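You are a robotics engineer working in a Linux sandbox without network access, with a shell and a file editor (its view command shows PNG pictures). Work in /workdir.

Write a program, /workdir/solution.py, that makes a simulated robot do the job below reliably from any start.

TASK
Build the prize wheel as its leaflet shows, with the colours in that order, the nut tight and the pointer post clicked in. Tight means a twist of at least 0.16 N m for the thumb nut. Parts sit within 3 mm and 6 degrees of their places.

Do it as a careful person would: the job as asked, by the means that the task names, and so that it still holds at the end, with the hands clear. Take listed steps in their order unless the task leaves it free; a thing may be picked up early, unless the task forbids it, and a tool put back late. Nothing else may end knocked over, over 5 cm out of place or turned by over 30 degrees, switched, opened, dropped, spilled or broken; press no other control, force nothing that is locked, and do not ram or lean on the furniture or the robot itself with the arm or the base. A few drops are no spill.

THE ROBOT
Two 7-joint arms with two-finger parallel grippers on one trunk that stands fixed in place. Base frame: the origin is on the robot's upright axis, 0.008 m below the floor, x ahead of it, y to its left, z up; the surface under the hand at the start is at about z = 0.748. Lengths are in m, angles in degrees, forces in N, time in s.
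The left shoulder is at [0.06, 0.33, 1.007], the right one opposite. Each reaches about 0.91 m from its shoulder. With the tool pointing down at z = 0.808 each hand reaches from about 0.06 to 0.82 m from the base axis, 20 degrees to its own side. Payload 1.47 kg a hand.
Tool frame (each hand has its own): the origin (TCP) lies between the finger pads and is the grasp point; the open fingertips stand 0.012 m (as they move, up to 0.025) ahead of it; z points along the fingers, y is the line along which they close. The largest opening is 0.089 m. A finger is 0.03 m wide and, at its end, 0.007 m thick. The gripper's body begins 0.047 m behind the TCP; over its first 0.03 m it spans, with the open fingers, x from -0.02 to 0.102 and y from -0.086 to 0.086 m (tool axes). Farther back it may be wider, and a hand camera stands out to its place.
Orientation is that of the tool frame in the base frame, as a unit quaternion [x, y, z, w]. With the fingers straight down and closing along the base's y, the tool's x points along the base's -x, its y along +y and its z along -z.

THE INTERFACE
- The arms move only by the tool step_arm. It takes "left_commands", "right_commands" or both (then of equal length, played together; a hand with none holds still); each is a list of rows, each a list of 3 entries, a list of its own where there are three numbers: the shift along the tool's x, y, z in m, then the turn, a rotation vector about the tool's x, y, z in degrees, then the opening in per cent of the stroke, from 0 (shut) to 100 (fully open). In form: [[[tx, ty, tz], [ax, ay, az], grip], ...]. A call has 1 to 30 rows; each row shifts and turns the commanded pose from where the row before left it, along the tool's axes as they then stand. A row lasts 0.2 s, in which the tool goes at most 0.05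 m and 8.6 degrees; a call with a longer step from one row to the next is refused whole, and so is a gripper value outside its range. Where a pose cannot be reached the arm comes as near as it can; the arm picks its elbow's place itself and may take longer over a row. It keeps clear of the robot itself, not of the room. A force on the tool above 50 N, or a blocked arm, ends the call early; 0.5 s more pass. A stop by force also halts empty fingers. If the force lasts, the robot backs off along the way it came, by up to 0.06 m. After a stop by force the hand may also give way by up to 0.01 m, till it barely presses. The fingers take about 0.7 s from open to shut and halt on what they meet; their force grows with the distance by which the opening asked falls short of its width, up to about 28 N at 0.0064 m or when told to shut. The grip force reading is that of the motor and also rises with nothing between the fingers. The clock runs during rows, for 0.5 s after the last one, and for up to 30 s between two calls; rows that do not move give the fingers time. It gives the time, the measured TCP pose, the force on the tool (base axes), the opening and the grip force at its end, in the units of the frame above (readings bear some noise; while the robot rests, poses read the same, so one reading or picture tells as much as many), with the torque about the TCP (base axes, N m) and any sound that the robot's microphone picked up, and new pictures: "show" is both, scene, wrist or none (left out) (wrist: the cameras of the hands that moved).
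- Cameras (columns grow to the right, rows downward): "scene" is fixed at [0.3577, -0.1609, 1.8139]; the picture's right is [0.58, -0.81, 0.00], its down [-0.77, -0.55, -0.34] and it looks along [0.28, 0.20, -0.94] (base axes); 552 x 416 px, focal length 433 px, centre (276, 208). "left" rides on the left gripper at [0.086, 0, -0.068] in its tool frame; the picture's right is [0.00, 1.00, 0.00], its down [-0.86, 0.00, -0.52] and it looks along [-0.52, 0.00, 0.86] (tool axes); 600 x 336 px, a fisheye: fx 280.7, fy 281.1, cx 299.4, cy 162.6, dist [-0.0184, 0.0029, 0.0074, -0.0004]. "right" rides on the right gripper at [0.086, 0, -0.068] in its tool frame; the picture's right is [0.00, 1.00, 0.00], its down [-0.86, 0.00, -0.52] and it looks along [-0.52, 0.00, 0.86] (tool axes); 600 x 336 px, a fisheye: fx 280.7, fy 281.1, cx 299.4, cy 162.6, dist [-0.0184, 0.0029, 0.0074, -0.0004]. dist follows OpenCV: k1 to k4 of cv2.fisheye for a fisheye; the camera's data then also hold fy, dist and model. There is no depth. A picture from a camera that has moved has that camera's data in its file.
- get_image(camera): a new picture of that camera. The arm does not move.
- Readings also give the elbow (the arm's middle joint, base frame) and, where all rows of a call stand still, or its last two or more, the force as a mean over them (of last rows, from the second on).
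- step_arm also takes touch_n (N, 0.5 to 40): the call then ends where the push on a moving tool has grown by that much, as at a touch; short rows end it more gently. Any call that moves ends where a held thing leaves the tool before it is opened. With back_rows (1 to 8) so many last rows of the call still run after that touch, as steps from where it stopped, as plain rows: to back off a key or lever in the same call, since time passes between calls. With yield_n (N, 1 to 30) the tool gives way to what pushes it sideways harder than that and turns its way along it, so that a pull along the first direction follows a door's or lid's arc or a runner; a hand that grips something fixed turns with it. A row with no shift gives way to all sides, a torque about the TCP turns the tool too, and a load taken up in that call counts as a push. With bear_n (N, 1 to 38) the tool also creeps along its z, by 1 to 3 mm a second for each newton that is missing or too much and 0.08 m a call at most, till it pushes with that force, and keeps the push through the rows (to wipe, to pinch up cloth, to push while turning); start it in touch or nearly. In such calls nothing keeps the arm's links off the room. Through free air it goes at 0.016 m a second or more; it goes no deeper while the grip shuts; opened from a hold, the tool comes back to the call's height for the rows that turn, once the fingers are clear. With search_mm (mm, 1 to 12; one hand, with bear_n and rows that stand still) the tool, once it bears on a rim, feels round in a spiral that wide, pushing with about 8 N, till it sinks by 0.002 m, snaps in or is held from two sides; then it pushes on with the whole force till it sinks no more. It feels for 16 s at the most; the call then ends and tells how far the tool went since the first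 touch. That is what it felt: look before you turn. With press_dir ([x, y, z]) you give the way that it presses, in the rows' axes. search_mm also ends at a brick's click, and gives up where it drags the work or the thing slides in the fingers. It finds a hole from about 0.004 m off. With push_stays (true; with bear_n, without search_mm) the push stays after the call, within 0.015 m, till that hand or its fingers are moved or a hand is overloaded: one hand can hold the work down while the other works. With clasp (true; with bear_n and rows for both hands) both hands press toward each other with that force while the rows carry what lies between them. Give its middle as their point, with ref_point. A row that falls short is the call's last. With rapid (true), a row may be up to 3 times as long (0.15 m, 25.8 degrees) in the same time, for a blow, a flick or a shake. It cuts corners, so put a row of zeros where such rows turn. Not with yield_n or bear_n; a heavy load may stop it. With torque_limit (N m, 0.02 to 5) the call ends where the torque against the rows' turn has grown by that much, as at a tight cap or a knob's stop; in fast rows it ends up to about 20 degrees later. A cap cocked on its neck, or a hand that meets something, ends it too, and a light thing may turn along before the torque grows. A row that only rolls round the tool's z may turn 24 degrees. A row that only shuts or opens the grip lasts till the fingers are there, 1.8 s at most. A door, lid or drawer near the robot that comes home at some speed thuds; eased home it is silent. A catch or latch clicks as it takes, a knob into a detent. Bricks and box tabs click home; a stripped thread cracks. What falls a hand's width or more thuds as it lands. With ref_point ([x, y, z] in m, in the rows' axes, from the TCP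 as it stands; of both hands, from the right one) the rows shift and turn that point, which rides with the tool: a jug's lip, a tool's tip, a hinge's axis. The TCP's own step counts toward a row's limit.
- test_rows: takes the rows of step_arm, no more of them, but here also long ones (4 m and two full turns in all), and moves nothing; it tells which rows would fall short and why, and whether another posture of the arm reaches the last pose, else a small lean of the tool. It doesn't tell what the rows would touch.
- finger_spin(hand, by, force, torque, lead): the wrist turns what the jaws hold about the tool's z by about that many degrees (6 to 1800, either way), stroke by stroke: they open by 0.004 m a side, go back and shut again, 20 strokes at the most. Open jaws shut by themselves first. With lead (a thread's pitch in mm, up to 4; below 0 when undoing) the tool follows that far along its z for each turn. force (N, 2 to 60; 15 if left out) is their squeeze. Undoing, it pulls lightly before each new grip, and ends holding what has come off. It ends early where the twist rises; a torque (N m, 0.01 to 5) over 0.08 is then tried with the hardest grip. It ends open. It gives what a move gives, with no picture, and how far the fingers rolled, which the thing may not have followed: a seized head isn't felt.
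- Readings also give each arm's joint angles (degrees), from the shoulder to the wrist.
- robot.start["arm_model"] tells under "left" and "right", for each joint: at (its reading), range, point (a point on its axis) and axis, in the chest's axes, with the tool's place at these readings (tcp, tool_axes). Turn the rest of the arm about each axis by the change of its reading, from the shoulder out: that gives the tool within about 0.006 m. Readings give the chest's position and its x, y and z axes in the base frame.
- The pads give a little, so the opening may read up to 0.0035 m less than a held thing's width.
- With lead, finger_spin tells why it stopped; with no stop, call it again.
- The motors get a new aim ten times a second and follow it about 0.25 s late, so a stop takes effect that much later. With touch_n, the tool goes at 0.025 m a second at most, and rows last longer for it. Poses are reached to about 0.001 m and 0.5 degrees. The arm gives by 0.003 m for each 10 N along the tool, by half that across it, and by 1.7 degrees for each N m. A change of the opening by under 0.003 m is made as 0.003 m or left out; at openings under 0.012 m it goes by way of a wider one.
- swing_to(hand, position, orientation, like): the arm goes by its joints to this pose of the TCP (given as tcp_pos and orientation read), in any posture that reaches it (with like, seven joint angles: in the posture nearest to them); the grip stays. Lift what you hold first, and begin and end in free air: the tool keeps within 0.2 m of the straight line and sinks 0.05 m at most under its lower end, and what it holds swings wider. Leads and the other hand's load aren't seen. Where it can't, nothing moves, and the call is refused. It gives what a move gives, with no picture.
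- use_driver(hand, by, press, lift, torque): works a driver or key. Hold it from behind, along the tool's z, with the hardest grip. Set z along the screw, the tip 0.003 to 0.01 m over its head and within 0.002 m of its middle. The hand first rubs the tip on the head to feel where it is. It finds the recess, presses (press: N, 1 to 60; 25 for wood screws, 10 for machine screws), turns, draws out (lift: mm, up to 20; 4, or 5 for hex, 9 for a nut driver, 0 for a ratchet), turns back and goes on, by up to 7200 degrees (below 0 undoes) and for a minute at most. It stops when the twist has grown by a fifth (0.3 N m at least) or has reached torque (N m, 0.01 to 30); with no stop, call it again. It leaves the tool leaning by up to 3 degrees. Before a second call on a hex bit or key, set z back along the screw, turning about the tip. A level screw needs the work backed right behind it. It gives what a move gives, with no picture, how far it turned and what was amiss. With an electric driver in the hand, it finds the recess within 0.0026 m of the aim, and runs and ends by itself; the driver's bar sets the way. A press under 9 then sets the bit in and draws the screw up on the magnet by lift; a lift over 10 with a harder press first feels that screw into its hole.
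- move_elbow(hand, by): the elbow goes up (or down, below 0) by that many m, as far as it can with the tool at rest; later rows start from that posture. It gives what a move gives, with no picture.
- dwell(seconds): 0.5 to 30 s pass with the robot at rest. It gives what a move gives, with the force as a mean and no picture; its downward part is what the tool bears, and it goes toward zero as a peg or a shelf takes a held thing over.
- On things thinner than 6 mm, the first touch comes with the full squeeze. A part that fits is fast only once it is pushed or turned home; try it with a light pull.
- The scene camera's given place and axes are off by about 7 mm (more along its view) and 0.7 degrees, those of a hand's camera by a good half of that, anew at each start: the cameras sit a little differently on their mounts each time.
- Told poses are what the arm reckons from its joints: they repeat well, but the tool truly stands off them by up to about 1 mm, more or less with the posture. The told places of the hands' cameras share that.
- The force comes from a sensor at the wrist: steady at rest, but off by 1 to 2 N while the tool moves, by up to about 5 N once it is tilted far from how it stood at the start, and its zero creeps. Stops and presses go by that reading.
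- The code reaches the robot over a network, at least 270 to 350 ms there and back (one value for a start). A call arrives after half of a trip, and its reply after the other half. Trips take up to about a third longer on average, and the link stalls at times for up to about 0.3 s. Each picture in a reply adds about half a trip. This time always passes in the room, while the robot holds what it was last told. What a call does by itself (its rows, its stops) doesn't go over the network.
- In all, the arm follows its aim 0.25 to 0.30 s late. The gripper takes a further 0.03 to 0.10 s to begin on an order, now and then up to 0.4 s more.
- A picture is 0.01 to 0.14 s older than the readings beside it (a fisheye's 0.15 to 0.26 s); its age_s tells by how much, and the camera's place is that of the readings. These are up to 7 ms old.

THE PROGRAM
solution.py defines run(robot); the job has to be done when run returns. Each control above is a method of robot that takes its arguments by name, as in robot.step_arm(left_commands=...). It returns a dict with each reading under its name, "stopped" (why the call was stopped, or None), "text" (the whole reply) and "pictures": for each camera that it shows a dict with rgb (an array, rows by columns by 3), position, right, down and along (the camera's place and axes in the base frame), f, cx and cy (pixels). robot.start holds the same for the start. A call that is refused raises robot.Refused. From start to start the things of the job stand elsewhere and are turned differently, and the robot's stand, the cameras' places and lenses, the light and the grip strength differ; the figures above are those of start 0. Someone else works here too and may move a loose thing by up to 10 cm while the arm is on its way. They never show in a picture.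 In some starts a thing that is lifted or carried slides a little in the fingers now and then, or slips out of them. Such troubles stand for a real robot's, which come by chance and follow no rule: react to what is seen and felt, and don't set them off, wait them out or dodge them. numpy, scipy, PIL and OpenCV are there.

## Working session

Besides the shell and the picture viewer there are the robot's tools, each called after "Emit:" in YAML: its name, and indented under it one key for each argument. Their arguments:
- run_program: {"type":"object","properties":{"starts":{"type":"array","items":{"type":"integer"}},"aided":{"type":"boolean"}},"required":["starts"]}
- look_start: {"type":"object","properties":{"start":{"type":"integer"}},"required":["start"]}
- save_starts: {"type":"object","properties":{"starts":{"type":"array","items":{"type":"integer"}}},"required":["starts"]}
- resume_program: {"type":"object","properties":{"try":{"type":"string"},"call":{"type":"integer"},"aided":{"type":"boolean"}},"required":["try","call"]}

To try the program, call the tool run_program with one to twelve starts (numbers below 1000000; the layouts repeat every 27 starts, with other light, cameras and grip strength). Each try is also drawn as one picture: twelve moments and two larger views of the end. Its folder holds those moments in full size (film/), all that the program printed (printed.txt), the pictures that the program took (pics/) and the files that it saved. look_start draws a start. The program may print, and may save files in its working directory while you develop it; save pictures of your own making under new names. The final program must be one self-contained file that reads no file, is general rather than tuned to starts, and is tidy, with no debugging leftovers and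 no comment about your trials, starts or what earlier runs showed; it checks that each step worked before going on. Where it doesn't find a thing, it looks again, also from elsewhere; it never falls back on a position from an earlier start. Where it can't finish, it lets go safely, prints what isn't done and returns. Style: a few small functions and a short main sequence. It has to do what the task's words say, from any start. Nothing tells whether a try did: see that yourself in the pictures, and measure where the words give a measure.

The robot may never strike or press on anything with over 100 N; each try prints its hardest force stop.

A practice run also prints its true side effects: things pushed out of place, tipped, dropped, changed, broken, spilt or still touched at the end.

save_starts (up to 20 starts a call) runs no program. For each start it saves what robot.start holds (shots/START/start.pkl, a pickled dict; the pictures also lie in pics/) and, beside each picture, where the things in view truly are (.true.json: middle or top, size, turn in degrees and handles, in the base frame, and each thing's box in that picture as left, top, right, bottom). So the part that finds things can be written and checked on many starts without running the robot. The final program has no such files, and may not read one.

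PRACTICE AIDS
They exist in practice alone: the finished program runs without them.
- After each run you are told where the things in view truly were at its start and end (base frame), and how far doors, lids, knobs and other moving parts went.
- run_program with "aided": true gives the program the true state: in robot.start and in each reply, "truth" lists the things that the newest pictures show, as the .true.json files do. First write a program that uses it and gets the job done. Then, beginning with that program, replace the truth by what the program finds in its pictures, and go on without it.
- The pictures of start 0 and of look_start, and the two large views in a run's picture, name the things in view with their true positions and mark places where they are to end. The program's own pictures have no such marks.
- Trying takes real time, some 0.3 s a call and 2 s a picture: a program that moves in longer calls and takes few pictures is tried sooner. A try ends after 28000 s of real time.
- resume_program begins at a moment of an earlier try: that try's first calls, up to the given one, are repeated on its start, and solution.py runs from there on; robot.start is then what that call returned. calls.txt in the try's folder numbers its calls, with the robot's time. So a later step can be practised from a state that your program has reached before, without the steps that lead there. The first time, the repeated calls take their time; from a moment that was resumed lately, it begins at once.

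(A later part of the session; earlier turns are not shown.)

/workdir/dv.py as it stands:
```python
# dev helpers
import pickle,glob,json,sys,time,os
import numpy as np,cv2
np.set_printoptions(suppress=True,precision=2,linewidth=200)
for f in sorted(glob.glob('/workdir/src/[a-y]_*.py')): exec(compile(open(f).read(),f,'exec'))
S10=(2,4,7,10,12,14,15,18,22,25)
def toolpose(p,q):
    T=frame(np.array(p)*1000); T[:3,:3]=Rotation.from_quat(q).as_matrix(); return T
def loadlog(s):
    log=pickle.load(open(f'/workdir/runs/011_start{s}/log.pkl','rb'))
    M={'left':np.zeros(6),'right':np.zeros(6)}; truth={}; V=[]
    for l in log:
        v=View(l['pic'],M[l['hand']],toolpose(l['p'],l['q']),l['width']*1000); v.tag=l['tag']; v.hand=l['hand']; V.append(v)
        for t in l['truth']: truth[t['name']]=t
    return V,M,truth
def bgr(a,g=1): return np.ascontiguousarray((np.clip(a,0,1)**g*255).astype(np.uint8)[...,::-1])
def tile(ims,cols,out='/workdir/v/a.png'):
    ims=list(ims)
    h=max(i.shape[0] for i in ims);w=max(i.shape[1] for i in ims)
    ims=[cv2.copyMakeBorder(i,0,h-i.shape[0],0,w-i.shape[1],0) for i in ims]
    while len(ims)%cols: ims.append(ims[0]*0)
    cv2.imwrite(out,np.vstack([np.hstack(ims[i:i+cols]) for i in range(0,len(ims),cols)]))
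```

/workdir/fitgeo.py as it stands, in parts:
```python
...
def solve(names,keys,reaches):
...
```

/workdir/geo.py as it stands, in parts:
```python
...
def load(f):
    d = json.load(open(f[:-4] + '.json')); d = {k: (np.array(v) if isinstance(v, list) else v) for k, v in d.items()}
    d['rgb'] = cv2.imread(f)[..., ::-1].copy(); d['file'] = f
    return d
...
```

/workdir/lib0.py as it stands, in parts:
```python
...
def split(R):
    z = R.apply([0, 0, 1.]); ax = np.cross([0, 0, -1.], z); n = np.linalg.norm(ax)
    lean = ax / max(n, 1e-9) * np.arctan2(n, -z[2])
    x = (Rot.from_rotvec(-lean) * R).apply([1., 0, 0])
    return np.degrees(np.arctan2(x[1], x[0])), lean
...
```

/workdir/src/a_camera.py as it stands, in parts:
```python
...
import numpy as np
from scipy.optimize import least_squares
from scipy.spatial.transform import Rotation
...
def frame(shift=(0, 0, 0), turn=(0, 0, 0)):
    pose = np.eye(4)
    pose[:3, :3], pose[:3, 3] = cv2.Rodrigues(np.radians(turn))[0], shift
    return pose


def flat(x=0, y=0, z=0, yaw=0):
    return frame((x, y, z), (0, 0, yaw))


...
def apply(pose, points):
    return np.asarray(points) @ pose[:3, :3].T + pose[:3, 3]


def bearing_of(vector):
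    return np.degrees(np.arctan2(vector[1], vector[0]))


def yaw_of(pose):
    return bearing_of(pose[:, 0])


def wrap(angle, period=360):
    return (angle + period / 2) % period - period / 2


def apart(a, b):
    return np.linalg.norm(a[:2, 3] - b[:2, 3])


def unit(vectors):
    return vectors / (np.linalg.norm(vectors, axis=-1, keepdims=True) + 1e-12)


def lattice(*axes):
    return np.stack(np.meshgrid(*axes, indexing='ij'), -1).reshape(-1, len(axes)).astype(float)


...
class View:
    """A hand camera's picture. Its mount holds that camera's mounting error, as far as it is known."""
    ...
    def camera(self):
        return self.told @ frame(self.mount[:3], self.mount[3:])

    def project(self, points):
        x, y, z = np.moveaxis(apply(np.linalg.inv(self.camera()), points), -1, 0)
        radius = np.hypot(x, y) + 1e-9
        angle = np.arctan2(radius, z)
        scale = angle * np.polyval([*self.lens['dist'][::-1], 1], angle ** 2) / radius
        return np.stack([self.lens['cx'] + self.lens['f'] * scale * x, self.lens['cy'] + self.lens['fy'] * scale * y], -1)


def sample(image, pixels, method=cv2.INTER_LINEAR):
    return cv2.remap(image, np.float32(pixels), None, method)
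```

View /workdir/v/a.png

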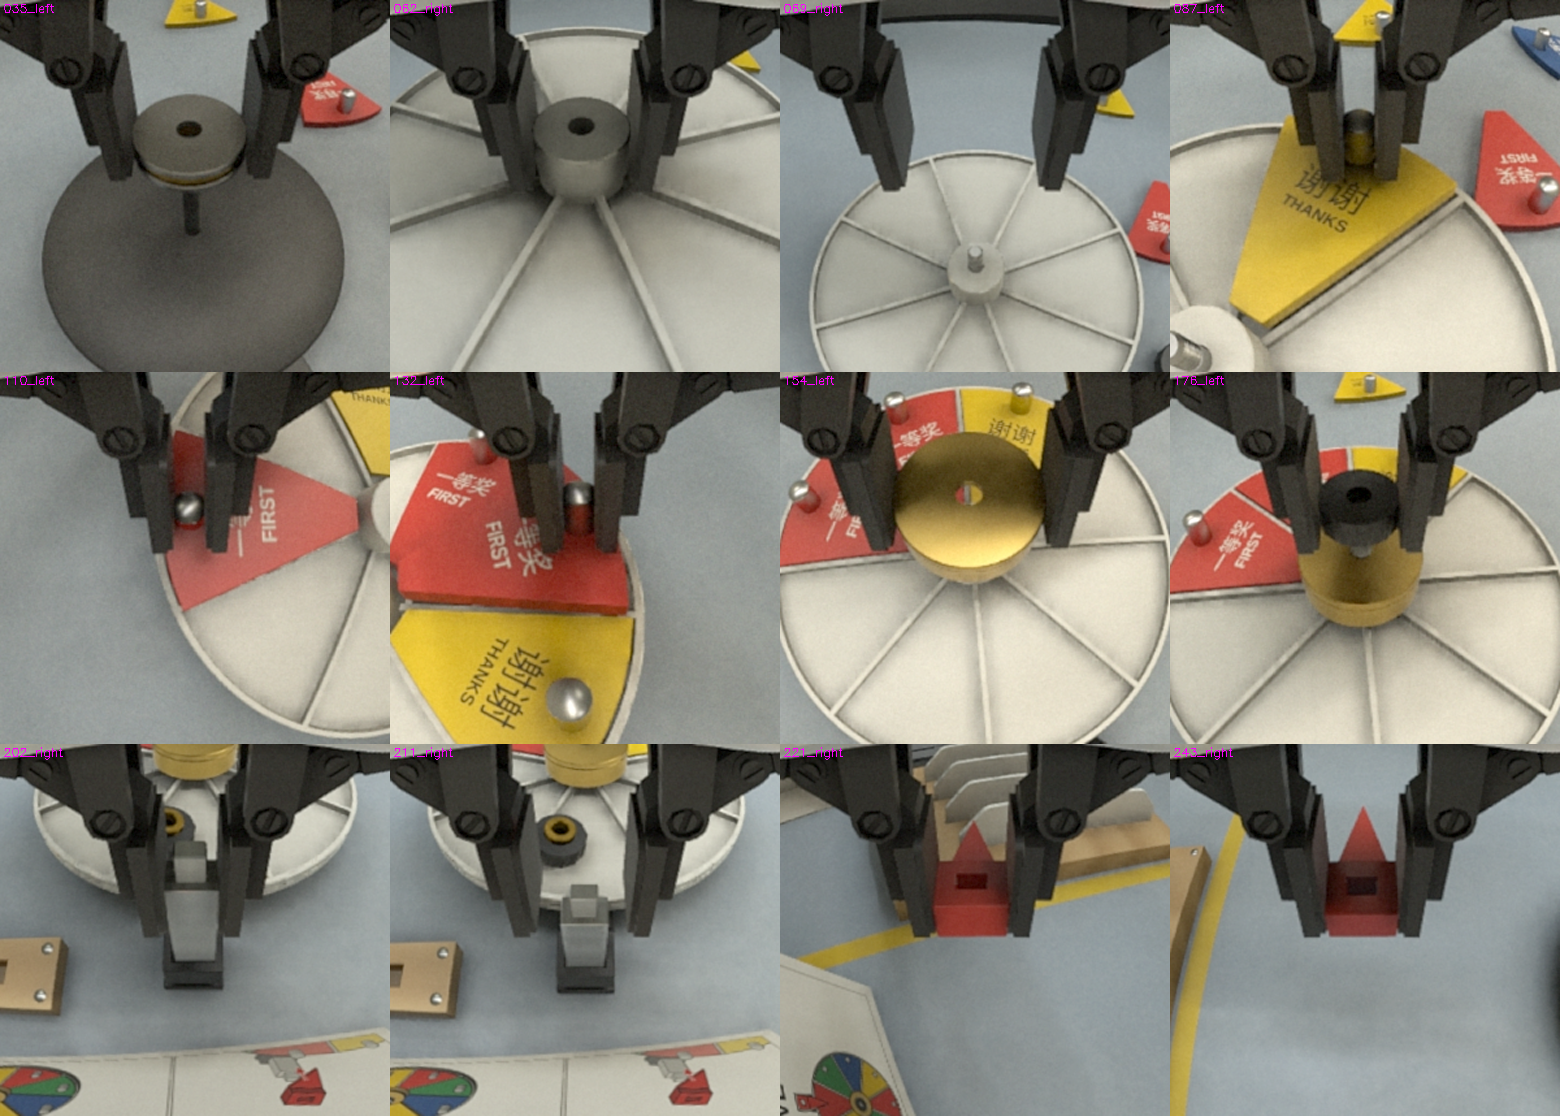

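```bash
cd /workdir && sed -i 's/^from scipy.optimize import least_squares/from scipy.spatial import ConvexHull/' src/a_camera.py && cat > src/b_parts.py <<'E'


# ---------------------------------------------------------------- the kit

def ring(radius, count=32):
    angles = np.arange(count) * 2 * np.pi / count
    return radius / np.cos(np.pi / count) * np.c_[np.cos(angles), np.sin(angles)]


def oblong(length, width, x=0, yaw=0):
    corners = np.array([(-1, -1, 0), (1, -1, 0), (1, 1, 0), (-1, 1, 0)]) * (length / 2, width / 2, 0)
    return apply(flat(yaw=yaw) @ flat(x), corners)[:, :2]


def level(outline, height):
    return np.c_[outline, np.full(len(outline), height)]


class Shape:
    """Convex prisms (outline, bottom, top) and further edges on them (outline, height).

    It looks the same after a turn by period (0: round). Its grips tell, for turns of the hand about its z axis,
    how wide it is between the pads and how far above its underside the fingertips have to stay.
    """

    def __init__(self, prisms, lines=(), period=360, grips=(), stand=np.eye(4)):
        self.period, self.grips = period, grips
        loops = [level(outline, height) for outline, *heights in [*prisms, *lines] for height in heights]
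        sides = [side for loop in loops for side in zip(loop, np.roll(loop, -1, 0))]
        for outline, bottom, top in prisms:
            if len(outline) < 5 and top - bottom > 10:
                sides += zip(level(outline, bottom), level(outline, top))
        marks = [(a + (b - a) * (i + 0.5) / count, unit(b - a)) for a, b in sides
                 for count in [max(1, int(np.linalg.norm(b - a) ** 0.6 - 1))] for i in range(count)]
        self.points = apply(stand, [point for point, _ in marks])
        self.ahead = apply(stand, [point + 0.1 * tangent for point, tangent in marks])
        self.corners = [apply(stand, np.vstack([level(outline, z) for z in heights])) for outline, *heights in prisms]
        faces = [np.unique(ConvexHull(corners).equations.round(5), axis=0) for corners in self.corners]
        self.faces, self.firsts = np.vstack(faces), np.cumsum([0] + [len(f) for f in faces[:-1]])
        self.radius, self.height = np.hypot(*self.points[:, :2].T).max(), self.points[:, 2].max()


class Thing:
    def __init__(self, name, shape, colour):
        self.name, self.shape, self.colour, self.pose = name, shape, colour, None

    def outside(self, points):
        """How far the points lie outside each of its faces."""
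        return apply(np.linalg.inv(self.pose), points) @ self.shape.faces[:, :3].T + self.shape.faces[:, 3]

    def distance(self, points):
        return np.maximum.reduceat(self.outside(points), self.shape.firsts, 1).min(1)

    def hides(self, points, eye):
        near, far = self.outside(points) + 0.2, self.outside([eye]) + 0.2
        crossing = near / (near - far + 1e-9)
        enter = np.maximum.reduceat(np.where(near > far, crossing, 0), self.shape.firsts, 1)
        leave = np.minimum.reduceat(np.where(near > far, 1, crossing), self.shape.firsts, 1)
        return (np.maximum(enter, 0) < leave).any(1)


def all_round(width, floor):
    return [(turn, width, floor) for turn in range(0, 360, 15)]


PEG_RADIUS, SOCKET_RADIUS, SPINDLE_TOP = 88.8, 125.7, 70
FOOT = Shape([(ring(79.8, 60), 0, 10), (oblong(62, 30, 108.5), 0, 7), (oblong(23.8, 28, SOCKET_RADIUS), 0, 23),
              (ring(4, 12), 0, SPINDLE_TOP)], [(oblong(14.3, 19.4, SOCKET_RADIUS), 23)])
BEARING = Shape([(ring(19.8), 0, 10)], [(ring(4.2, 12), 10)], 0, all_round(39.8, 1.5))
DISC = Shape([(ring(104.8, 60), 0, 5), (ring(16), 0, 27)] + [(oblong(86, 3, 59, 22.5 + 45 * k), 4, 9) for k in range(8)],
             [(ring(104.8, 60), 9), (ring(101.7, 60), 9), (ring(4.2, 12), 27)], 45, all_round(32, 11.5))
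WEDGE = Shape([(np.array([(20.2, 6.4), (20.2, -6.4), *[(100 * np.cos(a), 100 * np.sin(a)) for a in np.linspace(-0.376, 0.376, 9)]])
                - (PEG_RADIUS, 0), 0, 6), (ring(6, 10), 0, 24)], grips=all_round(12, 8.5))
COVER = Shape([(ring(25.8), 0, 18)], [(ring(4.2, 12), 18)], 0, all_round(51.8, 3))
NUT = Shape([(ring(14), 3, 16)], [(ring(4.2, 12), 16)], 0, all_round(27.7, 3))
POST = Shape([(oblong(12, 18), 0, 56), (oblong(6, 9.3), 56, 69)], period=180, grips=[(0, 18, 32), (180, 18, 32)])
POINTER = Shape([(oblong(22, 24), 0, 16), (np.array([(11, -11), (51.5, 0), (11, 11)]), 0, 4)], [(oblong(7, 10), 16)],
                grips=[(0, 24, 2), (180, 24, 2), (90, 22, 6), (270, 22, 6)])
HOLDER = Shape([(oblong(40, 80), 0, 14)], period=180)
LEAFLET = Shape([(np.array([(-96, 0), (97, 0), (38, 265)]), -210, 210)], stand=frame(turn=(90, 0, 0)))
E
cat > src/c_vision.py <<'E'


# ---------------------------------------------------------------- measuring by edges

def visible_edges(view, things, others):
    """Points on the things' edges that the view can show, and points a little further along those edges."""
    points = np.vstack([apply(thing.pose, thing.shape.points) for thing in things])
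    ahead = np.vstack([apply(thing.pose, thing.shape.ahead) for thing in things])
    shown = sample(view.clear, view.project(points)[None], cv2.INTER_NEAREST)[0] > 0
    for thing in {*things, *others}:
        shown[shown] = ~thing.hides(points[shown], view.camera()[:3, 3])
    return points[shown], ahead[shown]


def edge_peaks(view, pixels, across, reach):
    """The four strongest colour steps on a line through each pixel: where they lie and how much they count."""
    steps = np.arange(-reach - 1, reach + 1.1, 0.5)
    line = pixels[:, None] + steps[:, None] * across[:, None]
    strip = sum(sample(view.lab, line + across[:, None, ::-1] * (k, -k), cv2.INTER_CUBIC) for k in (-1, 0, 1)) / 3
    slope = np.linalg.norm(strip[:, 2:] - strip[:, :-2], axis=2)
    before, here, after = slope[:, :-2], slope[:, 1:-1], slope[:, 2:]
    peak = here * (here >= before) * (here > after) * sample(view.clear, line[:, 2:-2], cv2.INTER_NEAREST)
    place = steps[2:-2] + np.clip((before - after) / np.minimum(before - 2 * here + after, -1e-6), -1, 1) / 4
    best = np.argsort(-peak, 1)[:, :4]
    strength = np.take_along_axis(peak, best, 1) ** 2
    return np.take_along_axis(place, best, 1), strength / (strength + 6)


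def best_match(slopes, places, weights, reach, tries):
    """The unknowns (in units of their spread) that put the most points on edges, and each point's match."""
    guesses = np.random.default_rng(0).uniform(-1.2, 1.2, (tries, slopes.shape[1]))
    guesses[0] = 0
    for blur in np.geomspace(max(reach / 4, 1), 0.7, 12):
        misses = places - (guesses @ slopes.T)[..., None]
        matches = weights * np.exp(-0.5 * (misses / blur) ** 2)
        miss, match = np.take_along_axis(misses, matches.argmax(2)[..., None], 2)[..., 0], matches.max(2)
        stiffness = slopes.T * match[:, None] @ slopes + np.eye(slopes.shape[1])
        guesses += np.linalg.solve(stiffness, (match * miss @ slopes - guesses)[..., None])[..., 0]
    best = np.argmax(match.sum(1) - (guesses ** 2).sum(1))
    return guesses[best], match[best]


def fit(views, things, spread, others=(), pivot=None, mount_spread=(0,) * 6):
    """Moves the things as one until their edges lie on those in the views, and gives the share that do.

    spread bounds the shift and the turn in the pivot's axes; with mount_spread the camera's mount is fitted too.
    """
    pivot = things[0].pose if pivot is None else pivot
    spread = np.array([*spread, *mount_spread], float)
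    for share, tries in ((1, 40), (0.4, 10), (0.2, 1)):
        changes, rows = np.diag(spread * share)[spread > 0], []
        for view in views:
            points, ahead = visible_edges(view, things, others)
            if len(points) < 12:
                continue
            pixels = view.project(points)
            across = unit(view.project(ahead) - pixels)[:, ::-1] * (1, -1)
            moves = [about(view.camera(), -change[6:]) @ about(pivot, change[:6]) for change in changes / 100]
            slopes = np.transpose([((view.project(apply(move, points)) - pixels) * across).sum(1) * 100 for move in moves])
            reach = int(min(2 + 1.3 * np.linalg.norm(slopes, axis=1).max(), 40))
            rows.append((slopes, *edge_peaks(view, pixels, across, reach)))
        if not rows:
            return 0
        amounts, match = best_match(*map(np.vstack, zip(*rows)), reach, tries)
        change = amounts @ changes
        views[0].mount += change[6:]
        for thing in things:
            thing.pose = about(pivot, change[:6]) @ thing.pose
    return match.mean()


def about(pivot, change):
    return pivot @ frame(change[:3], change[3:]) @ np.linalg.inv(pivot)


# ---------------------------------------------------------------- finding by colour and outline

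# Bounds of hue, chroma and lightness, all taken against the table's own colour.
COLOURS = {
    'red': ((15, 48), (0.35, 9), (-9, 9)),
    'yellow': ((68, 100), (0.35, 9), (-9, 9)),
    'green': ((125, 178), (0.18, 9), (-9, 9)),
    'blue': ((-140, -90), (0.12, 9), (-9, 9)),
    'wood': ((52, 71), (0.3, 0.9), (-9, 9)),
    'black': ((-180, 180), (0, 0.25), (-9, -0.28)),
    'white': ((-180, 180), (0.06, 0.26), (-0.1, 9)),
    'steel': ((20, 100), (0.05, 0.35), (-0.7, 9)),
    'table': ((-180, 180), (0, 0.06), (-0.6, 0.25)),
}
CELL = 2


def edge_field(image, faint):
    """Two channels that tell the direction of the edges in an image, whatever their contrast."""
    across, down = (np.atleast_3d(cv2.Scharr(image, -1, *order)) / 32 for order in ((1, 0), (0, 1)))
    field = np.dstack([(across ** 2 - down ** 2).sum(2), (2 * across * down).sum(2)])
    return field / (np.linalg.norm(field, axis=2, keepdims=True) + np.float32(faint ** 2))


class Plan:
    """What some views show in a level plane, as seen from straight above."""

    def __init__(self, views, middle, half):
        xs, ys = (np.arange(-h, h, CELL) + m for h, m in zip(half, middle))
        self.points = lattice(xs, ys, [middle[2]]).reshape(len(xs), len(ys), 3)
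        tone = edges = total = 0
        for view in views:
            pixels = view.project(self.points)
            weight = sample(view.clear, pixels, cv2.INTER_NEAREST) * unit(view.camera()[:3, 3] - self.points)[..., 2] ** 12
            weight = np.float32(weight[..., None])
            image = np.log((sample(view.rgb, pixels) + 0.02) / (view.table_colour + 0.02))
            tone, edges, total = tone + weight * image, edges + weight * edge_field(image, 0.04), total + weight
        self.seen, self.edges = total[..., 0] > 1e-7, cv2.GaussianBlur(edges / (total + 1e-12), (0, 0), 0.7)
        red, green, blue = np.moveaxis(tone / (total + 1e-12), 2, 0)
        tint = (red - green, (red + green) / 2 - blue)
        self.tones = bearing_of(tint), np.hypot(*tint), (red + green + blue) / 3

    def mask(self, colour):
        inside = np.all([(low <= tone) & (tone <= high) for tone, (low, high) in zip(self.tones, COLOURS[colour])], 0)
        glare = (self.tones[2] > 0.25) & (self.tones[1] < 0.3) & (colour in ('steel', 'white'))
        return np.float32((inside | glare) & self.seen)

    def scores(self, thing):
        """How well the thing's colour and outline suit each place, and at which turn."""
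        mask, half = self.mask(thing.colour), int(thing.shape.radius / CELL) + 8
        turns = np.arange(0, thing.shape.period or 1, 6)
        scores = []
        for turn in turns:
            inside = np.zeros((2 * half + 1,) * 2, np.float32)
            for corners in thing.shape.corners:
                outline = apply(flat(yaw=turn), corners)[:, 1::-1] / CELL + half
                cv2.fillConvexPoly(inside, cv2.convexHull(np.int32(outline * 16)), 1, shift=4)
            around = cv2.dilate(inside, np.ones((11, 11))) - cv2.dilate(inside, np.ones((5, 5)))
            rim = edge_field(cv2.GaussianBlur(inside, (0, 0), 0.8), 0.4)
            rim /= np.linalg.norm(rim, axis=2).sum()
            layers = zip((mask, *cv2.split(self.edges)), (inside / inside.sum() - around / around.sum(), *cv2.split(rim)))
            colour, *outline = (cv2.filter2D(layer, -1, kernel, borderType=cv2.BORDER_CONSTANT) for layer, kernel in layers)
            scores.append(np.sqrt(np.maximum(colour, 0) * np.maximum(sum(outline), 0)))
        return np.max(scores, 0), turns[np.argmax(scores, 0)]
E
cat >> dv.py <<'E'
KIND={'spindle foot':('FOOT','black'),'thrust bearing':('BEARING','steel'),'ribbed disc':('DISC','white'),'hub cover':('COVER','yellow'),'red pointer':('POINTER','red'),'thumb nut':('NUT','black'),'pointer post':('HOLDER','wood'),'prize wheel leaflet':('LEAFLET','white'),**{c+' prize wedge':('WEDGE',c) for c in('red','green','blue','yellow')}}
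def truepose(t):
    n=t['name']; c=np.array(t['centre'])*1000; z=t['foot_top_z'][0]*1000
    if n=='spindle foot': return flat(c[0],c[1],z,t['yaw']+90)@flat(-30.3)
    if 'wedge' in n: return flat(c[0],c[1],z,t['yaw']+90)@flat(28.8)
    if n=='red pointer': return flat(c[0],c[1],z,t['yaw']-90)@flat(-20.3)
    return flat(c[0],c[1],z,t['yaw']+90)
def alltruth(s):
    log=pickle.load(open(f'/workdir/runs/011_start{s}/log.pkl','rb'))
    return list({(t['name'],round(t['centre'][0],2),round(t['centre'][1],2)):t for l in log for t in l['truth']}.values())
def overlay(v,things,others=(),sc=2,col=(255,0,255),img=None):
    if img is None:
        img=bgr(v.rgb,.75); img[v.clear==0]=img[v.clear==0]*(1,.6,.6)
        img=cv2.resize(img,None,fx=sc,fy=sc,interpolation=cv2.INTER_CUBIC)
    for q in (v.project(visible_edges(v,things,others)[0])+.5)*sc-.5: cv2.circle(img,(int(round(q[0])),int(round(q[1]))),1 if sc>2 else 0,col,-1)
    return img
E
cat > t.py <<'E'
from dv import *
from collections import defaultdict
D=defaultdict(list)
for s in S10:
    V,M,T=loadlog(s); z=T['spindle foot']['foot_top_z'][0]*1000; al=alltruth(s)
    for v in V:
        u=v.project(lattice(np.arange(300,800,10.),np.arange(-350,400,10.),[z]))[None]; v.table_colour=np.median(sample(v.rgb,u)[0][sample(v.clear,u,0)[0]>0],0)
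    SV=[v for v in V if v.tag=='survey']
    t0=time.time(); pl=Plan(SV,(640,50,z+8),(400,560))
    foot=Thing('foot',FOOT,'black'); sc,tu=pl.scores(foot); i=np.unravel_index(sc.argmax(),sc.shape); p0=flat(*pl.points[i][:2],z,tu[i]); tp=truepose(T['spindle foot'])
    print(s,'foot',round(sc[i],2),(p0-tp)[:2,3],round(time.time()-t0,1),end=' ')
    for h in M:
        foot.pose=p0; t0=time.time(); q=fit([v for v in V if v.tag=='cal' and v.hand==h],[foot],(10,10,0,0,0,5),mount_spread=(6,6,6,1,1,1))
        print('|',round(q,2),M[h],(foot.pose-tp)[:2,3],round(wrap(yaw_of(foot.pose)-yaw_of(tp)),1),round(time.time()-t0,1),end='')
    print()
    pl=Plan(SV,(640,50,z+8),(400,560))
    for n,(sh,c) in KIND.items():
        th=Thing(n,globals()[sh],c); sc,tu=pl.scores(th); rest=sc.copy(); hits=[]
        for t in al:
            if t['name']==n:
                tp=truepose(t); d=np.linalg.norm(pl.points[...,:2]-tp[:2,3],axis=2); i=np.unravel_index((sc*(d<25)).argmax(),sc.shape); rest[d<max(40,th.shape.radius)]=0
                th.pose=flat(*pl.points[i][:2],z,tu[i]); q=fit(SV,[th],(6,6,0,0,0,6 if th.shape.period else 0))
                hits.append([sc[i],d[i],q,apart(th.pose,tp),abs(wrap(yaw_of(th.pose)-yaw_of(tp),th.shape.period or 1e-3))])
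        D[n]+=[h+[rest.max()] for h in hits]
for n,d in D.items(): d=np.array(d); print(f'{n:20s}',len(d),d.min(0),d.max(0))
print([t for s in S10 for t in alltruth(s) if t['name'] not in KIND][:6])
E
python t.py
```

```text
2 foot 0.85 [ 0.28 -0.06] 1.4 | 0.73 [ 0.68 -2.1  -0.67  0.05  0.38  0.18] [0.95 0.51] -0.5 0.1| 0.73 [ 1.17  1.75  1.97  0.34 -0.13 -0.12] [0.29 0.81] -0.3 0.1
4 foot 0.9 [4.18 4.36] 1.3 | 0.73 [ 1.13  1.54 -3.6  -0.07  0.36  0.17] [-0.19 -0.63] 0.3 0.1| 0.75 [ 1.45  3.93  2.16 -0.    0.28  0.  ] [ 0.25 -0.73] 0.4 0.1
7 foot 0.85 [-2.26  1.41] 1.2 | 0.69 [-2.96 -0.41  0.04  0.61  0.12 -0.01] [0.26 0.89] 0.0 0.1| 0.7 [  2.06   3.65 -10.77   0.56   0.2   -0.03] [0.36 0.16] -0.0 0.1
10 foot 0.89 [ 1.23 -0.11] 1.3 | 0.73 [-2.9  -1.12  2.44 -0.2  -0.01  0.44] [-0.12 -0.02] -0.9 0.1| 0.73 [ 1.24  3.94 -3.    0.29  0.27  0.14] [-0.41 -0.48] -0.4 0.1
12 foot 0.88 [-0.74 -1.41] 1.3 | 0.71 [-3.07 -2.41 -4.2  -0.1  -0.44  0.06] [0.48 0.3 ] -0.2 0.1| 0.72 [-1.95 -2.52  0.61  0.23  0.65  0.11] [0.44 0.59] -0.1 0.1
14 foot 0.89 [0.13 0.83] 1.2 | 0.71 [-6.23  0.69  6.89 -0.13 -0.16 -0.33] [-0.62  0.99] -0.5 0.1| 0.69 [ 1.11  2.22  0.42  0.47  0.14 -0.07] [-0.46  0.53] -0.5 0.1
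15 foot 0.88 [-2.7   0.47] 1.2 | 0.71 [-0.81  2.42 -0.16  0.37  0.13 -0.43] [-1.26 -0.02] 0.4 0.1| 0.7 [ 1.   -2.4  -3.31 -0.2   0.12  0.79] [-0.37 -0.13] 0.3 0.1
18 foot 0.9 [1.13 1.17] 1.3 | 0.72 [-1.77  1.03  1.52 -0.21  0.41 -0.24] [-0.61 -1.18] 0.4 0.1| 0.72 [ 1.75 -0.12  2.14  0.13 -0.07  0.19] [-1.13  0.96] 0.1 0.1
22 foot 0.85 [-0.87  0.17] 1.2 | 0.75 [ 0.31  5.08 -3.18  0.24  0.23  0.02] [-1.63 -1.18] -0.3 0.1| 0.67 [-1.24  1.34 -5.04  0.02  0.25  0.75] [-0.91  0.72] -0.6 0.1
25 foot 0.87 [ 2.3  -2.53] 1.2 | 0.72 [ -1.06  -1.04 -15.68   0.06  -0.14   0.2 ] [0.53 0.17] -0.4 0.1| 0.68 [ 0.52  1.49 -8.03  0.14  0.2  -0.33] [ 0.67 -0.57] -0.0 0.1
spindle foot         10 [0.86 0.4  0.59 0.64 0.04 0.24] [0.91 3.42 0.72 2.17 0.92 0.34]
thrust bearing       10 [0.74 0.   0.53 0.28 0.   0.32] [0.86 2.24 0.69 2.39 0.   0.45]
ribbed disc          10 [0.79 0.   0.47 0.33 0.01 0.2 ] [0.85 3.   0.62 1.8  2.1  0.29]
hub cover            10 [0.88 2.   0.55 0.46 0.   0.53] [0.95 5.   0.85 2.36 0.   0.57]
red pointer          10 [0.85 0.61 0.56 0.52 0.16 0.57] [0.91 3.64 0.75 2.58 1.76 0.72]
thumb nut            10 [0.84 1.   0.56 0.52 0.   0.53] [0.94 2.83 0.76 2.34 0.   0.68]
pointer post         10 [0.75 0.   0.6  0.5  0.06 0.25] [0.8  2.83 0.77 1.75 0.76 0.65]
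prize wheel leaflet  10 [0.26 2.24 0.39 1.47 0.01 0.29] [  0.48  22.36   0.72  19.48 179.93   0.44]
red prize wedge      20 [0.87 0.36 0.6  0.34 0.   0.3 ] [0.94 3.12 0.82 2.06 0.84 0.56]
green prize wedge    20 [0.77 0.36 0.58 0.19 0.03 0.21] [0.87 4.52 0.85 2.22 0.64 0.31]
blue prize wedge     20 [0.83 0.4  0.54 0.47 0.03 0.21] [0.9  3.72 0.77 2.51 1.79 0.29]
yellow prize wedge   20 [0.86 0.44 0.59 0.13 0.06 0.48] [0.94 4.76 0.84 2.15 0.55 0.55]
[{'name': 'blue plug', 'centre': [0.406, 0.497, 0.753], 'size': [0.018, 0.012, 0.051], 'yaw': 178.0, 'tilt': 90, 'foot_top_z': [0.747, 0.759]}, {'name': 'lane divider', 'centre': [0.619, -0.51, 0.779], 'size': [0.004, 0.2, 0.056], 'yaw': -92.0, 'tilt': 0, 'foot_top_z': [0.751, 0.807]}, {'name': 'blue plug', 'centre': [0.442, 0.42, 0.743], 'size': [0.018, 0.012, 0.051], 'yaw': 175.0, 'tilt': 90, 'foot_top_z': [0.737, 0.749]}, {'name': 'lane divider', 'centre': [0.615, -0.595, 0.769], 'size': [0.004, 0.2, 0.056], 'yaw': -95.0, 'tilt': 0, 'foot_top_z': [0.741, 0.797]}, {'name': 'red plug', 'centre': [0.426, 0.577, 0.74], 'size': [0.013, 0.013, 0.052], 'yaw': -176.0, 'tilt': 90, 'foot_top_z': [0.734, 0.747]}, {'name': 'lane divider', 'centre': [0.661, -0.455, 0.766], 'size': [0.004, 0.2, 0.056], 'yaw': -86.0, 'tilt': 0, 'foot_top_z': [0.738, 0.794]}]
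```

```bash
cd /workdir && cat >> dv.py <<'E'
def calibrated(s,sel=None):
    V,M,T=loadlog(s); z=T['spindle foot']['foot_top_z'][0]*1000
    for v in V:
        u=v.project(lattice(np.arange(300,800,10.),np.arange(-350,400,10.),[z]))[None]; v.table_colour=np.median(sample(v.rgb,u)[0][sample(v.clear,u,0)[0]>0],0)
    foot=Thing('foot',FOOT,'black')
    for h in M:
        foot.pose=truepose(T['spindle foot'])@flat(3,-3); C=[v for v in V if v.tag=='cal' and v.hand==h]
        fit([C[i] for i in sel] if sel else C,[foot],(10,10,0,0,0,5),mount_spread=(6,6,15,1,1,1))
    return V,M,T,foot
E
cat > t.py <<'E'
from dv import *
for s in S10:
    V,M,T,foot=calibrated(s); p=foot.pose; e=[]
    for v in V:
        if v.hand=='right' and v.tag in('cal','survey'):
            foot.pose=p; q=fit([v],[foot],(3,3,5,0,0,2)); e.append([*(foot.pose-p)[:3,3],q])
    if s in(25,7): print(s,V[0].lens['f'],M,np.array(e).T,sep='\n')
    print(s,[np.abs(np.array([calibrated(s,sel)[1][h]-M[h] for h in M])).max(0) for sel in ([0,1,3,6],[0,1,4,6],[0,2,4,5])])
V,M,T,foot=calibrated(25)
tile([overlay(v,[foot],sc=3)[:,300:1500] for v in (V[-2],V[-4])],1)
print([t for s in S10 for t in alltruth(s) if t['name'] not in KIND and 'plug' not in t['name'] and 'lane' not in t['name']])
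E
python t.py
```

```text
2 [array([0.65, 0.4 , 0.09, 0.1 , 0.07, 0.75]), array([0.48, 0.91, 0.2 , 0.2 , 0.11, 0.08]), array([0.77, 1.56, 0.07, 0.35, 0.17, 0.38])]
4 [array([0.93, 0.35, 0.06, 0.05, 0.17, 0.27]), array([0.47, 1.09, 0.06, 0.2 , 0.13, 0.37]), array([0.62, 1.24, 0.03, 0.27, 0.11, 0.2 ])]
7
280.7
{'left': array([-2.95, -0.42,  0.04,  0.61,  0.12, -0.01]), 'right': array([  2.06,   3.64, -10.77,   0.56,   0.2 ,  -0.03])}
[[ 0.92  0.01  0.21  0.11 -0.04 -0.06  0.11 -0.09  0.32 -0.24]
 [ 1.95  2.5   0.87  0.2   0.04 -0.06  0.11 -0.25  0.13 -0.07]
 [-3.52 -4.44  0.82  0.03 -0.04  0.04 -0.18 -0.34 -0.02 -0.01]
 [ 0.71  0.79  0.82  0.78  0.71  0.71  0.73  0.78  0.7   0.74]]
7 [array([0.3 , 0.1 , 0.03, 0.01, 0.05, 0.25]), array([0.54, 0.99, 0.08, 0.21, 0.14, 0.31]), array([0.71, 0.52, 0.07, 0.11, 0.13, 0.05])]
10 [array([0.38, 0.94, 0.02, 0.19, 0.11, 0.97]), array([0.54, 0.16, 0.05, 0.03, 0.12, 0.24]), array([0.9 , 1.03, 0.1 , 0.24, 0.19, 0.16])]
12 [array([0.79, 1.47, 0.03, 0.33, 0.1 , 0.83]), array([1.62, 1.85, 0.28, 0.41, 0.39, 0.33]), array([0.75, 1.46, 0.05, 0.36, 0.2 , 0.06])]
14 [array([0.23, 0.21, 0.05, 0.06, 0.05, 0.24]), array([0.1 , 0.16, 0.07, 0.04, 0.02, 0.18]), array([1.07, 0.9 , 0.04, 0.2 , 0.25, 0.35])]
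15 [array([0.96, 1.27, 0.06, 0.29, 0.13, 0.75]), array([1.03, 2.23, 0.17, 0.48, 0.26, 0.3 ]), array([1.16, 1.84, 0.09, 0.42, 0.22, 0.21])]
18 [array([0.49, 0.27, 0.02, 0.09, 0.14, 0.38]), array([0.56, 1.52, 0.11, 0.34, 0.13, 0.26]), array([1.14, 1.51, 0.13, 0.35, 0.24, 0.15])]
22 [array([0.34, 0.65, 0.02, 0.12, 0.14, 1.04]), array([0.97, 1.49, 0.06, 0.31, 0.22, 0.12]), array([0.75, 0.89, 0.03, 0.2 , 0.12, 0.21])]
25
280.7
{'left': array([ -1.06,  -1.03, -15.68,   0.06,  -0.14,   0.2 ]), 'right': array([ 0.52,  1.5 , -8.04,  0.14,  0.2 , -0.33])}
[[ 0.66  0.42  0.64  0.19 -0.03  0.11 -0.04 -0.61  0.1  -0.05]
 [ 1.13 -0.33 -0.6   0.04  0.04 -0.07 -0.07 -0.1   0.11 -0.05]
 [-0.94 -1.3  -0.33 -0.97  0.05 -0.05 -0.26 -0.27 -0.01  0.12]
 [ 0.91  0.77  0.7   0.77  0.63  0.77  0.87  0.74  0.66  0.65]]
25 [array([1.48, 0.71, 0.1 , 0.14, 0.23, 0.66]), array([0.19, 1.4 , 0.12, 0.28, 0.06, 0.11]), array([1.14, 0.69, 0.05, 0.16, 0.22, 0.18])]
[{'name': 'header board', 'centre': [0.784, -0.384, 0.822], 'size': [0.19, 0.004, 0.155], 'yaw': -87.0, 'tilt': 0, 'foot_top_z': [0.744, 0.899]}]
```

View /workdir/v/a.png

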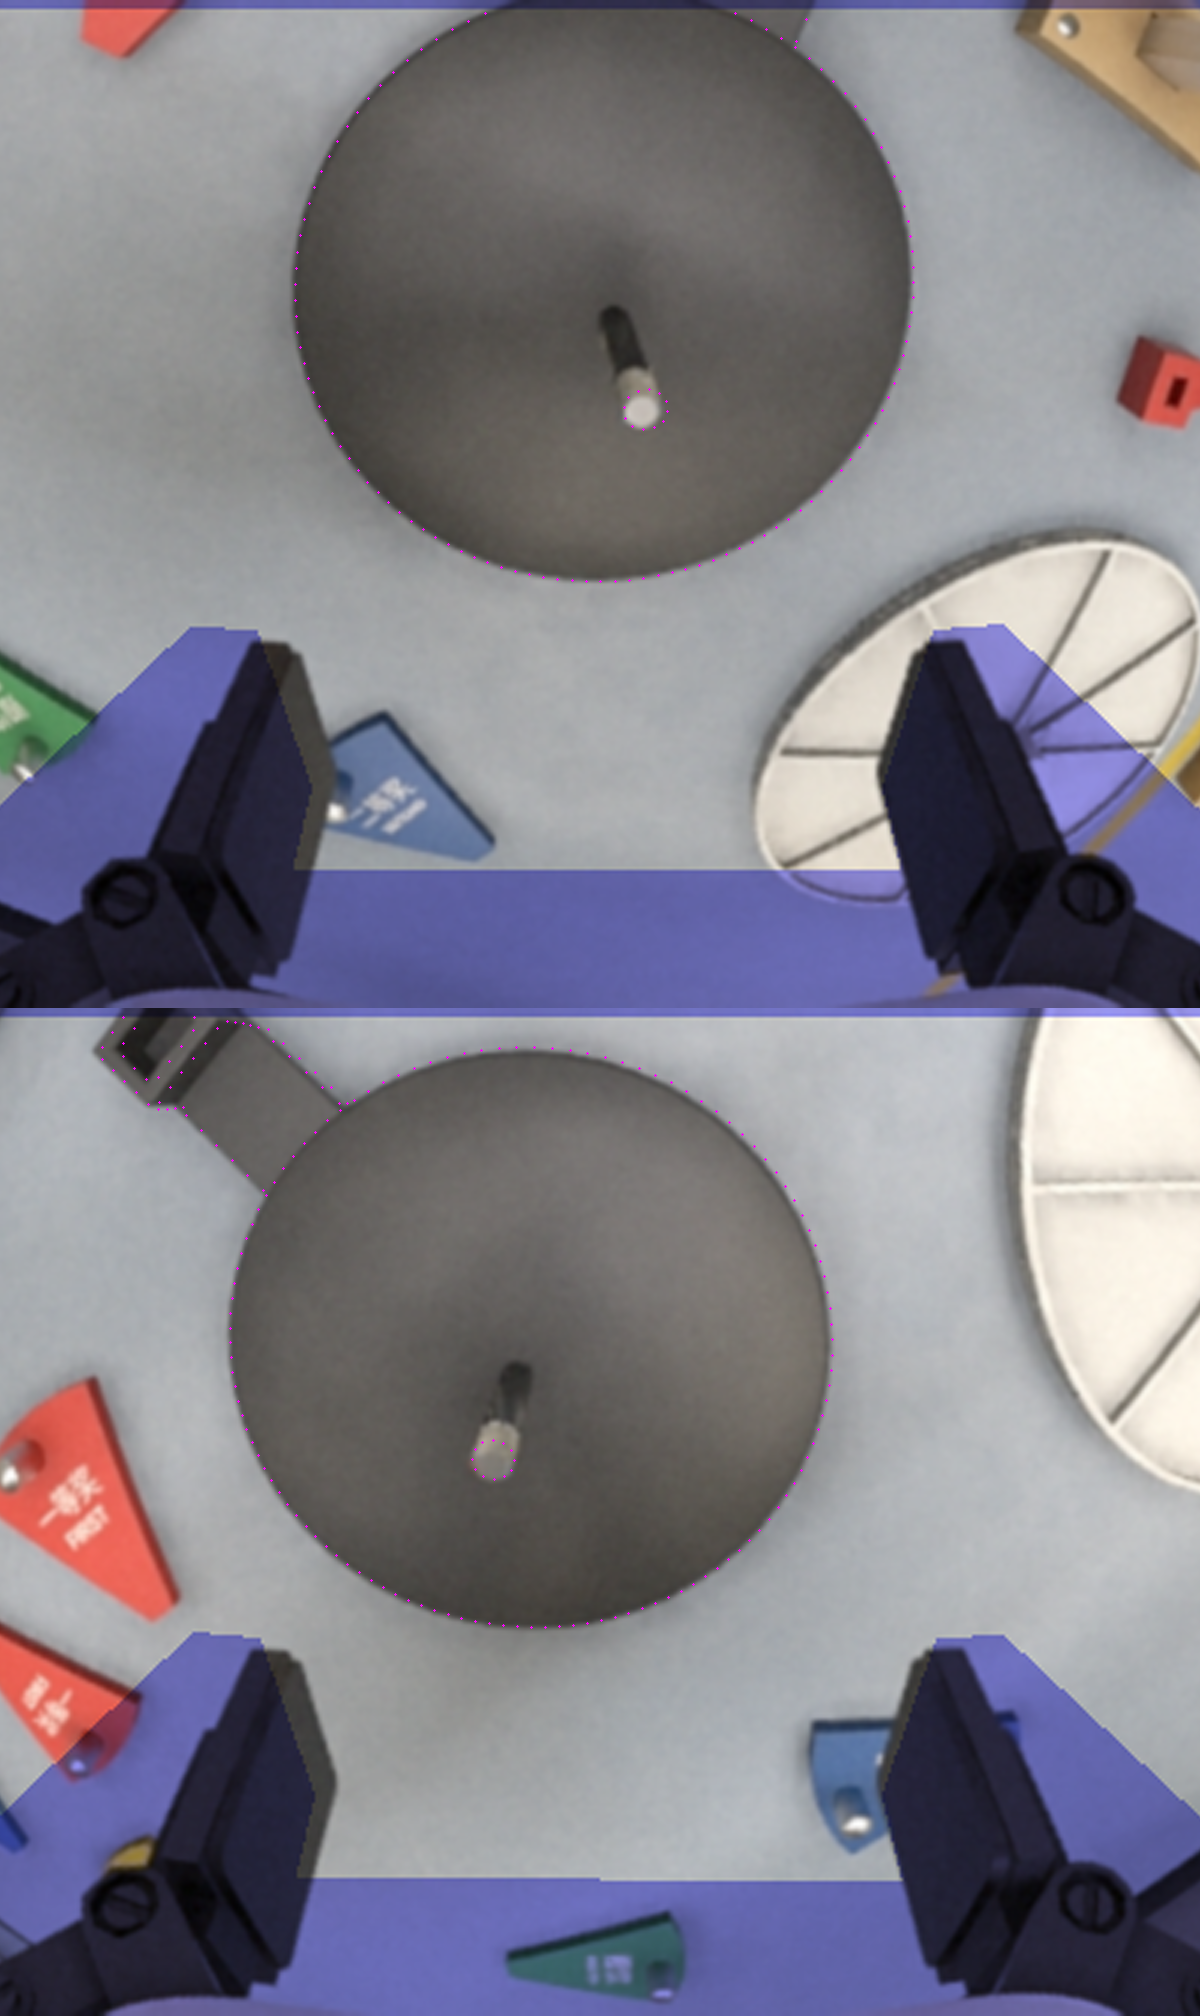

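```bash
cd /workdir && cat > t.py <<'E'
from dv import *
ims=[]
for s in S10:
    log=pickle.load(open(f'/workdir/runs/011_start{s}/log.pkl','rb'))
    res=[]
    for sel in (range(10),[0,1,2,4,6,7,9],[0,1,2,5,7,8,9],[0,1,2,4,7,9]):
        V,M,T=loadlog(s); foot=Thing('foot',FOOT,'black')
        for h in M:
            foot.pose=truepose(T['spindle foot'])@flat(3,-3); C=[v for v in V if v.tag in('cal','survey') and v.hand==h]
            fit([C[i] for i in sel],[foot],(10,10,0,0,0,5),mount_spread=(6,6,15,1,1,1))
        res.append(np.array(list(M.values())))
        if len(res)==1:
            for i in (5,-2):
                l=log[i]; Ti=np.linalg.inv(toolpose(l['p'],l['q'])); print(s,l['hand'][0],'told',(Ti@V[i].told)[:3,3],'cal',(Ti@V[i].camera())[:3,3],(Ti@V[i].camera())[:3,2],l['pic']['f'],end=' ')
            print()
            l=log[-2]; v=View(l['pic'],M['left'],toolpose(l['p'],l['q']),l['width']*1000)
            if s in(25,14,7,2): ims.append(overlay(v,[foot],sc=2)[380:,200:1000])
    print('    ',[np.abs(r-res[0]).max(0)[[0,1,3,4,5]] for r in res[1:]])
tile(ims,2)
E
python t.py
```

```text
2 r told [ 86.81  -1.24 -66.6 ] cal [ 84.79   0.32 -65.55] [-0.51 -0.    0.86] 280.7 2 l told [ 85.89   0.07 -67.69] cal [ 88.77   1.72 -66.62] [-0.52  0.    0.86] 280.7 
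     [array([0.05, 0.21, 0.06, 0.01, 0.03]), array([0.21, 0.19, 0.05, 0.04, 0.02]), array([0.04, 0.51, 0.1 , 0.  , 0.03])]
4 r told [ 86.17  -1.26 -66.4 ] cal [ 82.22  -0.03 -66.31] [-0.52  0.01  0.85] 280.7 4 l told [ 86.08   0.27 -67.35] cal [ 86.9    2.72 -70.81] [-0.52  0.    0.85] 280.7 
     [array([0.07, 0.46, 0.08, 0.02, 0.03]), array([0.04, 0.06, 0.02, 0.02, 0.02]), array([0.13, 0.47, 0.07, 0.03, 0.05])]
7 r told [ 86.44  -1.2  -66.92] cal [ 88.95   0.97 -78.  ] [-0.51  0.    0.86] 280.7 7 l told [ 85.94   0.25 -67.26] cal [ 86.49  -2.57 -66.89] [-0.51 -0.    0.86] 280.7 
     [array([0.14, 0.09, 0.02, 0.02, 0.03]), array([0.08, 0.28, 0.05, 0.02, 0.06]), array([0.05, 0.51, 0.1 , 0.01, 0.04])]
10 r told [ 86.3   -1.48 -66.44] cal [ 84.71   1.53 -70.98] [-0.52 -0.    0.86] 280.7 10 l told [ 85.67   0.38 -67.31] cal [ 85.17  -2.23 -64.73] [-0.52 -0.    0.85] 280.7 
     [array([0.07, 0.23, 0.04, 0.02, 0.03]), array([0.15, 0.21, 0.05, 0.04, 0.04]), array([0.05, 0.34, 0.05, 0.01, 0.03])]
12 r told [ 86.19  -1.51 -66.33] cal [ 88.84  -3.54 -64.  ] [-0.52  0.01  0.86] 280.7 12 l told [ 85.68   0.21 -67.58] cal [ 90.91  -4.1  -69.39] [-0.52 -0.    0.85] 280.7 
     [array([0.02, 0.16, 0.04, 0.01, 0.03]), array([0.16, 0.09, 0.02, 0.05, 0.02]), array([0.28, 0.53, 0.11, 0.04, 0.04])]
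14 r told [ 86.51  -1.42 -66.67] cal [ 85.1    0.03 -67.1 ] [-0.51  0.    0.86] 280.7 14 l told [ 85.66   0.47 -67.38] cal [ 82.05  -4.85 -61.42] [-0.52 -0.01  0.85] 280.7 
     [array([0.08, 0.35, 0.08, 0.03, 0.02]), array([0.14, 0.09, 0.02, 0.03, 0.01]), array([0.12, 0.41, 0.1 , 0.05, 0.02])]
15 r told [ 86.58  -1.32 -66.42] cal [ 91.04  -0.1  -67.63] [-0.52  0.    0.85] 280.7 15 l told [ 86.11   0.26 -67.23] cal [ 84.68   0.48 -68.26] [-0.51 -0.    0.86] 280.7 
     [array([0.18, 0.4 , 0.08, 0.04, 0.03]), array([0.1 , 0.18, 0.05, 0.02, 0.03]), array([0.27, 0.54, 0.11, 0.05, 0.04])]
18 r told [ 86.41  -1.29 -66.27] cal [ 86.81   0.26 -63.55] [-0.52 -0.    0.85] 280.7 18 l told [ 85.85   0.53 -67.68] cal [ 84.71  -0.56 -66.56] [-0.52  0.    0.85] 280.7 
     [array([0.23, 0.37, 0.07, 0.05, 0.04]), array([0.24, 0.13, 0.04, 0.07, 0.01]), array([0.22, 0.57, 0.11, 0.04, 0.04])]
22 r told [ 86.45  -1.09 -66.4 ] cal [ 88.26  -1.58 -71.27] [-0.52  0.    0.85] 280.7 22 l told [ 85.8    0.2  -67.44] cal [ 83.66   0.82 -72.45] [-0.52 -0.    0.86] 280.7 
     [array([0.18, 0.32, 0.09, 0.03, 0.07]), array([0.13, 0.27, 0.07, 0.04, 0.06]), array([0.27, 0.22, 0.1 , 0.04, 0.11])]
25 r told [ 86.42  -1.58 -66.77] cal [ 90.01  -0.98 -74.02] [-0.52  0.    0.86] 280.7 25 l told [ 83.43   0.3  -63.47] cal [ 93.04   0.05 -75.89] [-0.52 -0.01  0.86] 280.7 
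     [array([0.01, 0.48, 0.09, 0.  , 0.02]), array([0.14, 0.21, 0.04, 0.03, 0.01]), array([0.27, 0.88, 0.15, 0.04, 0.01])]
```

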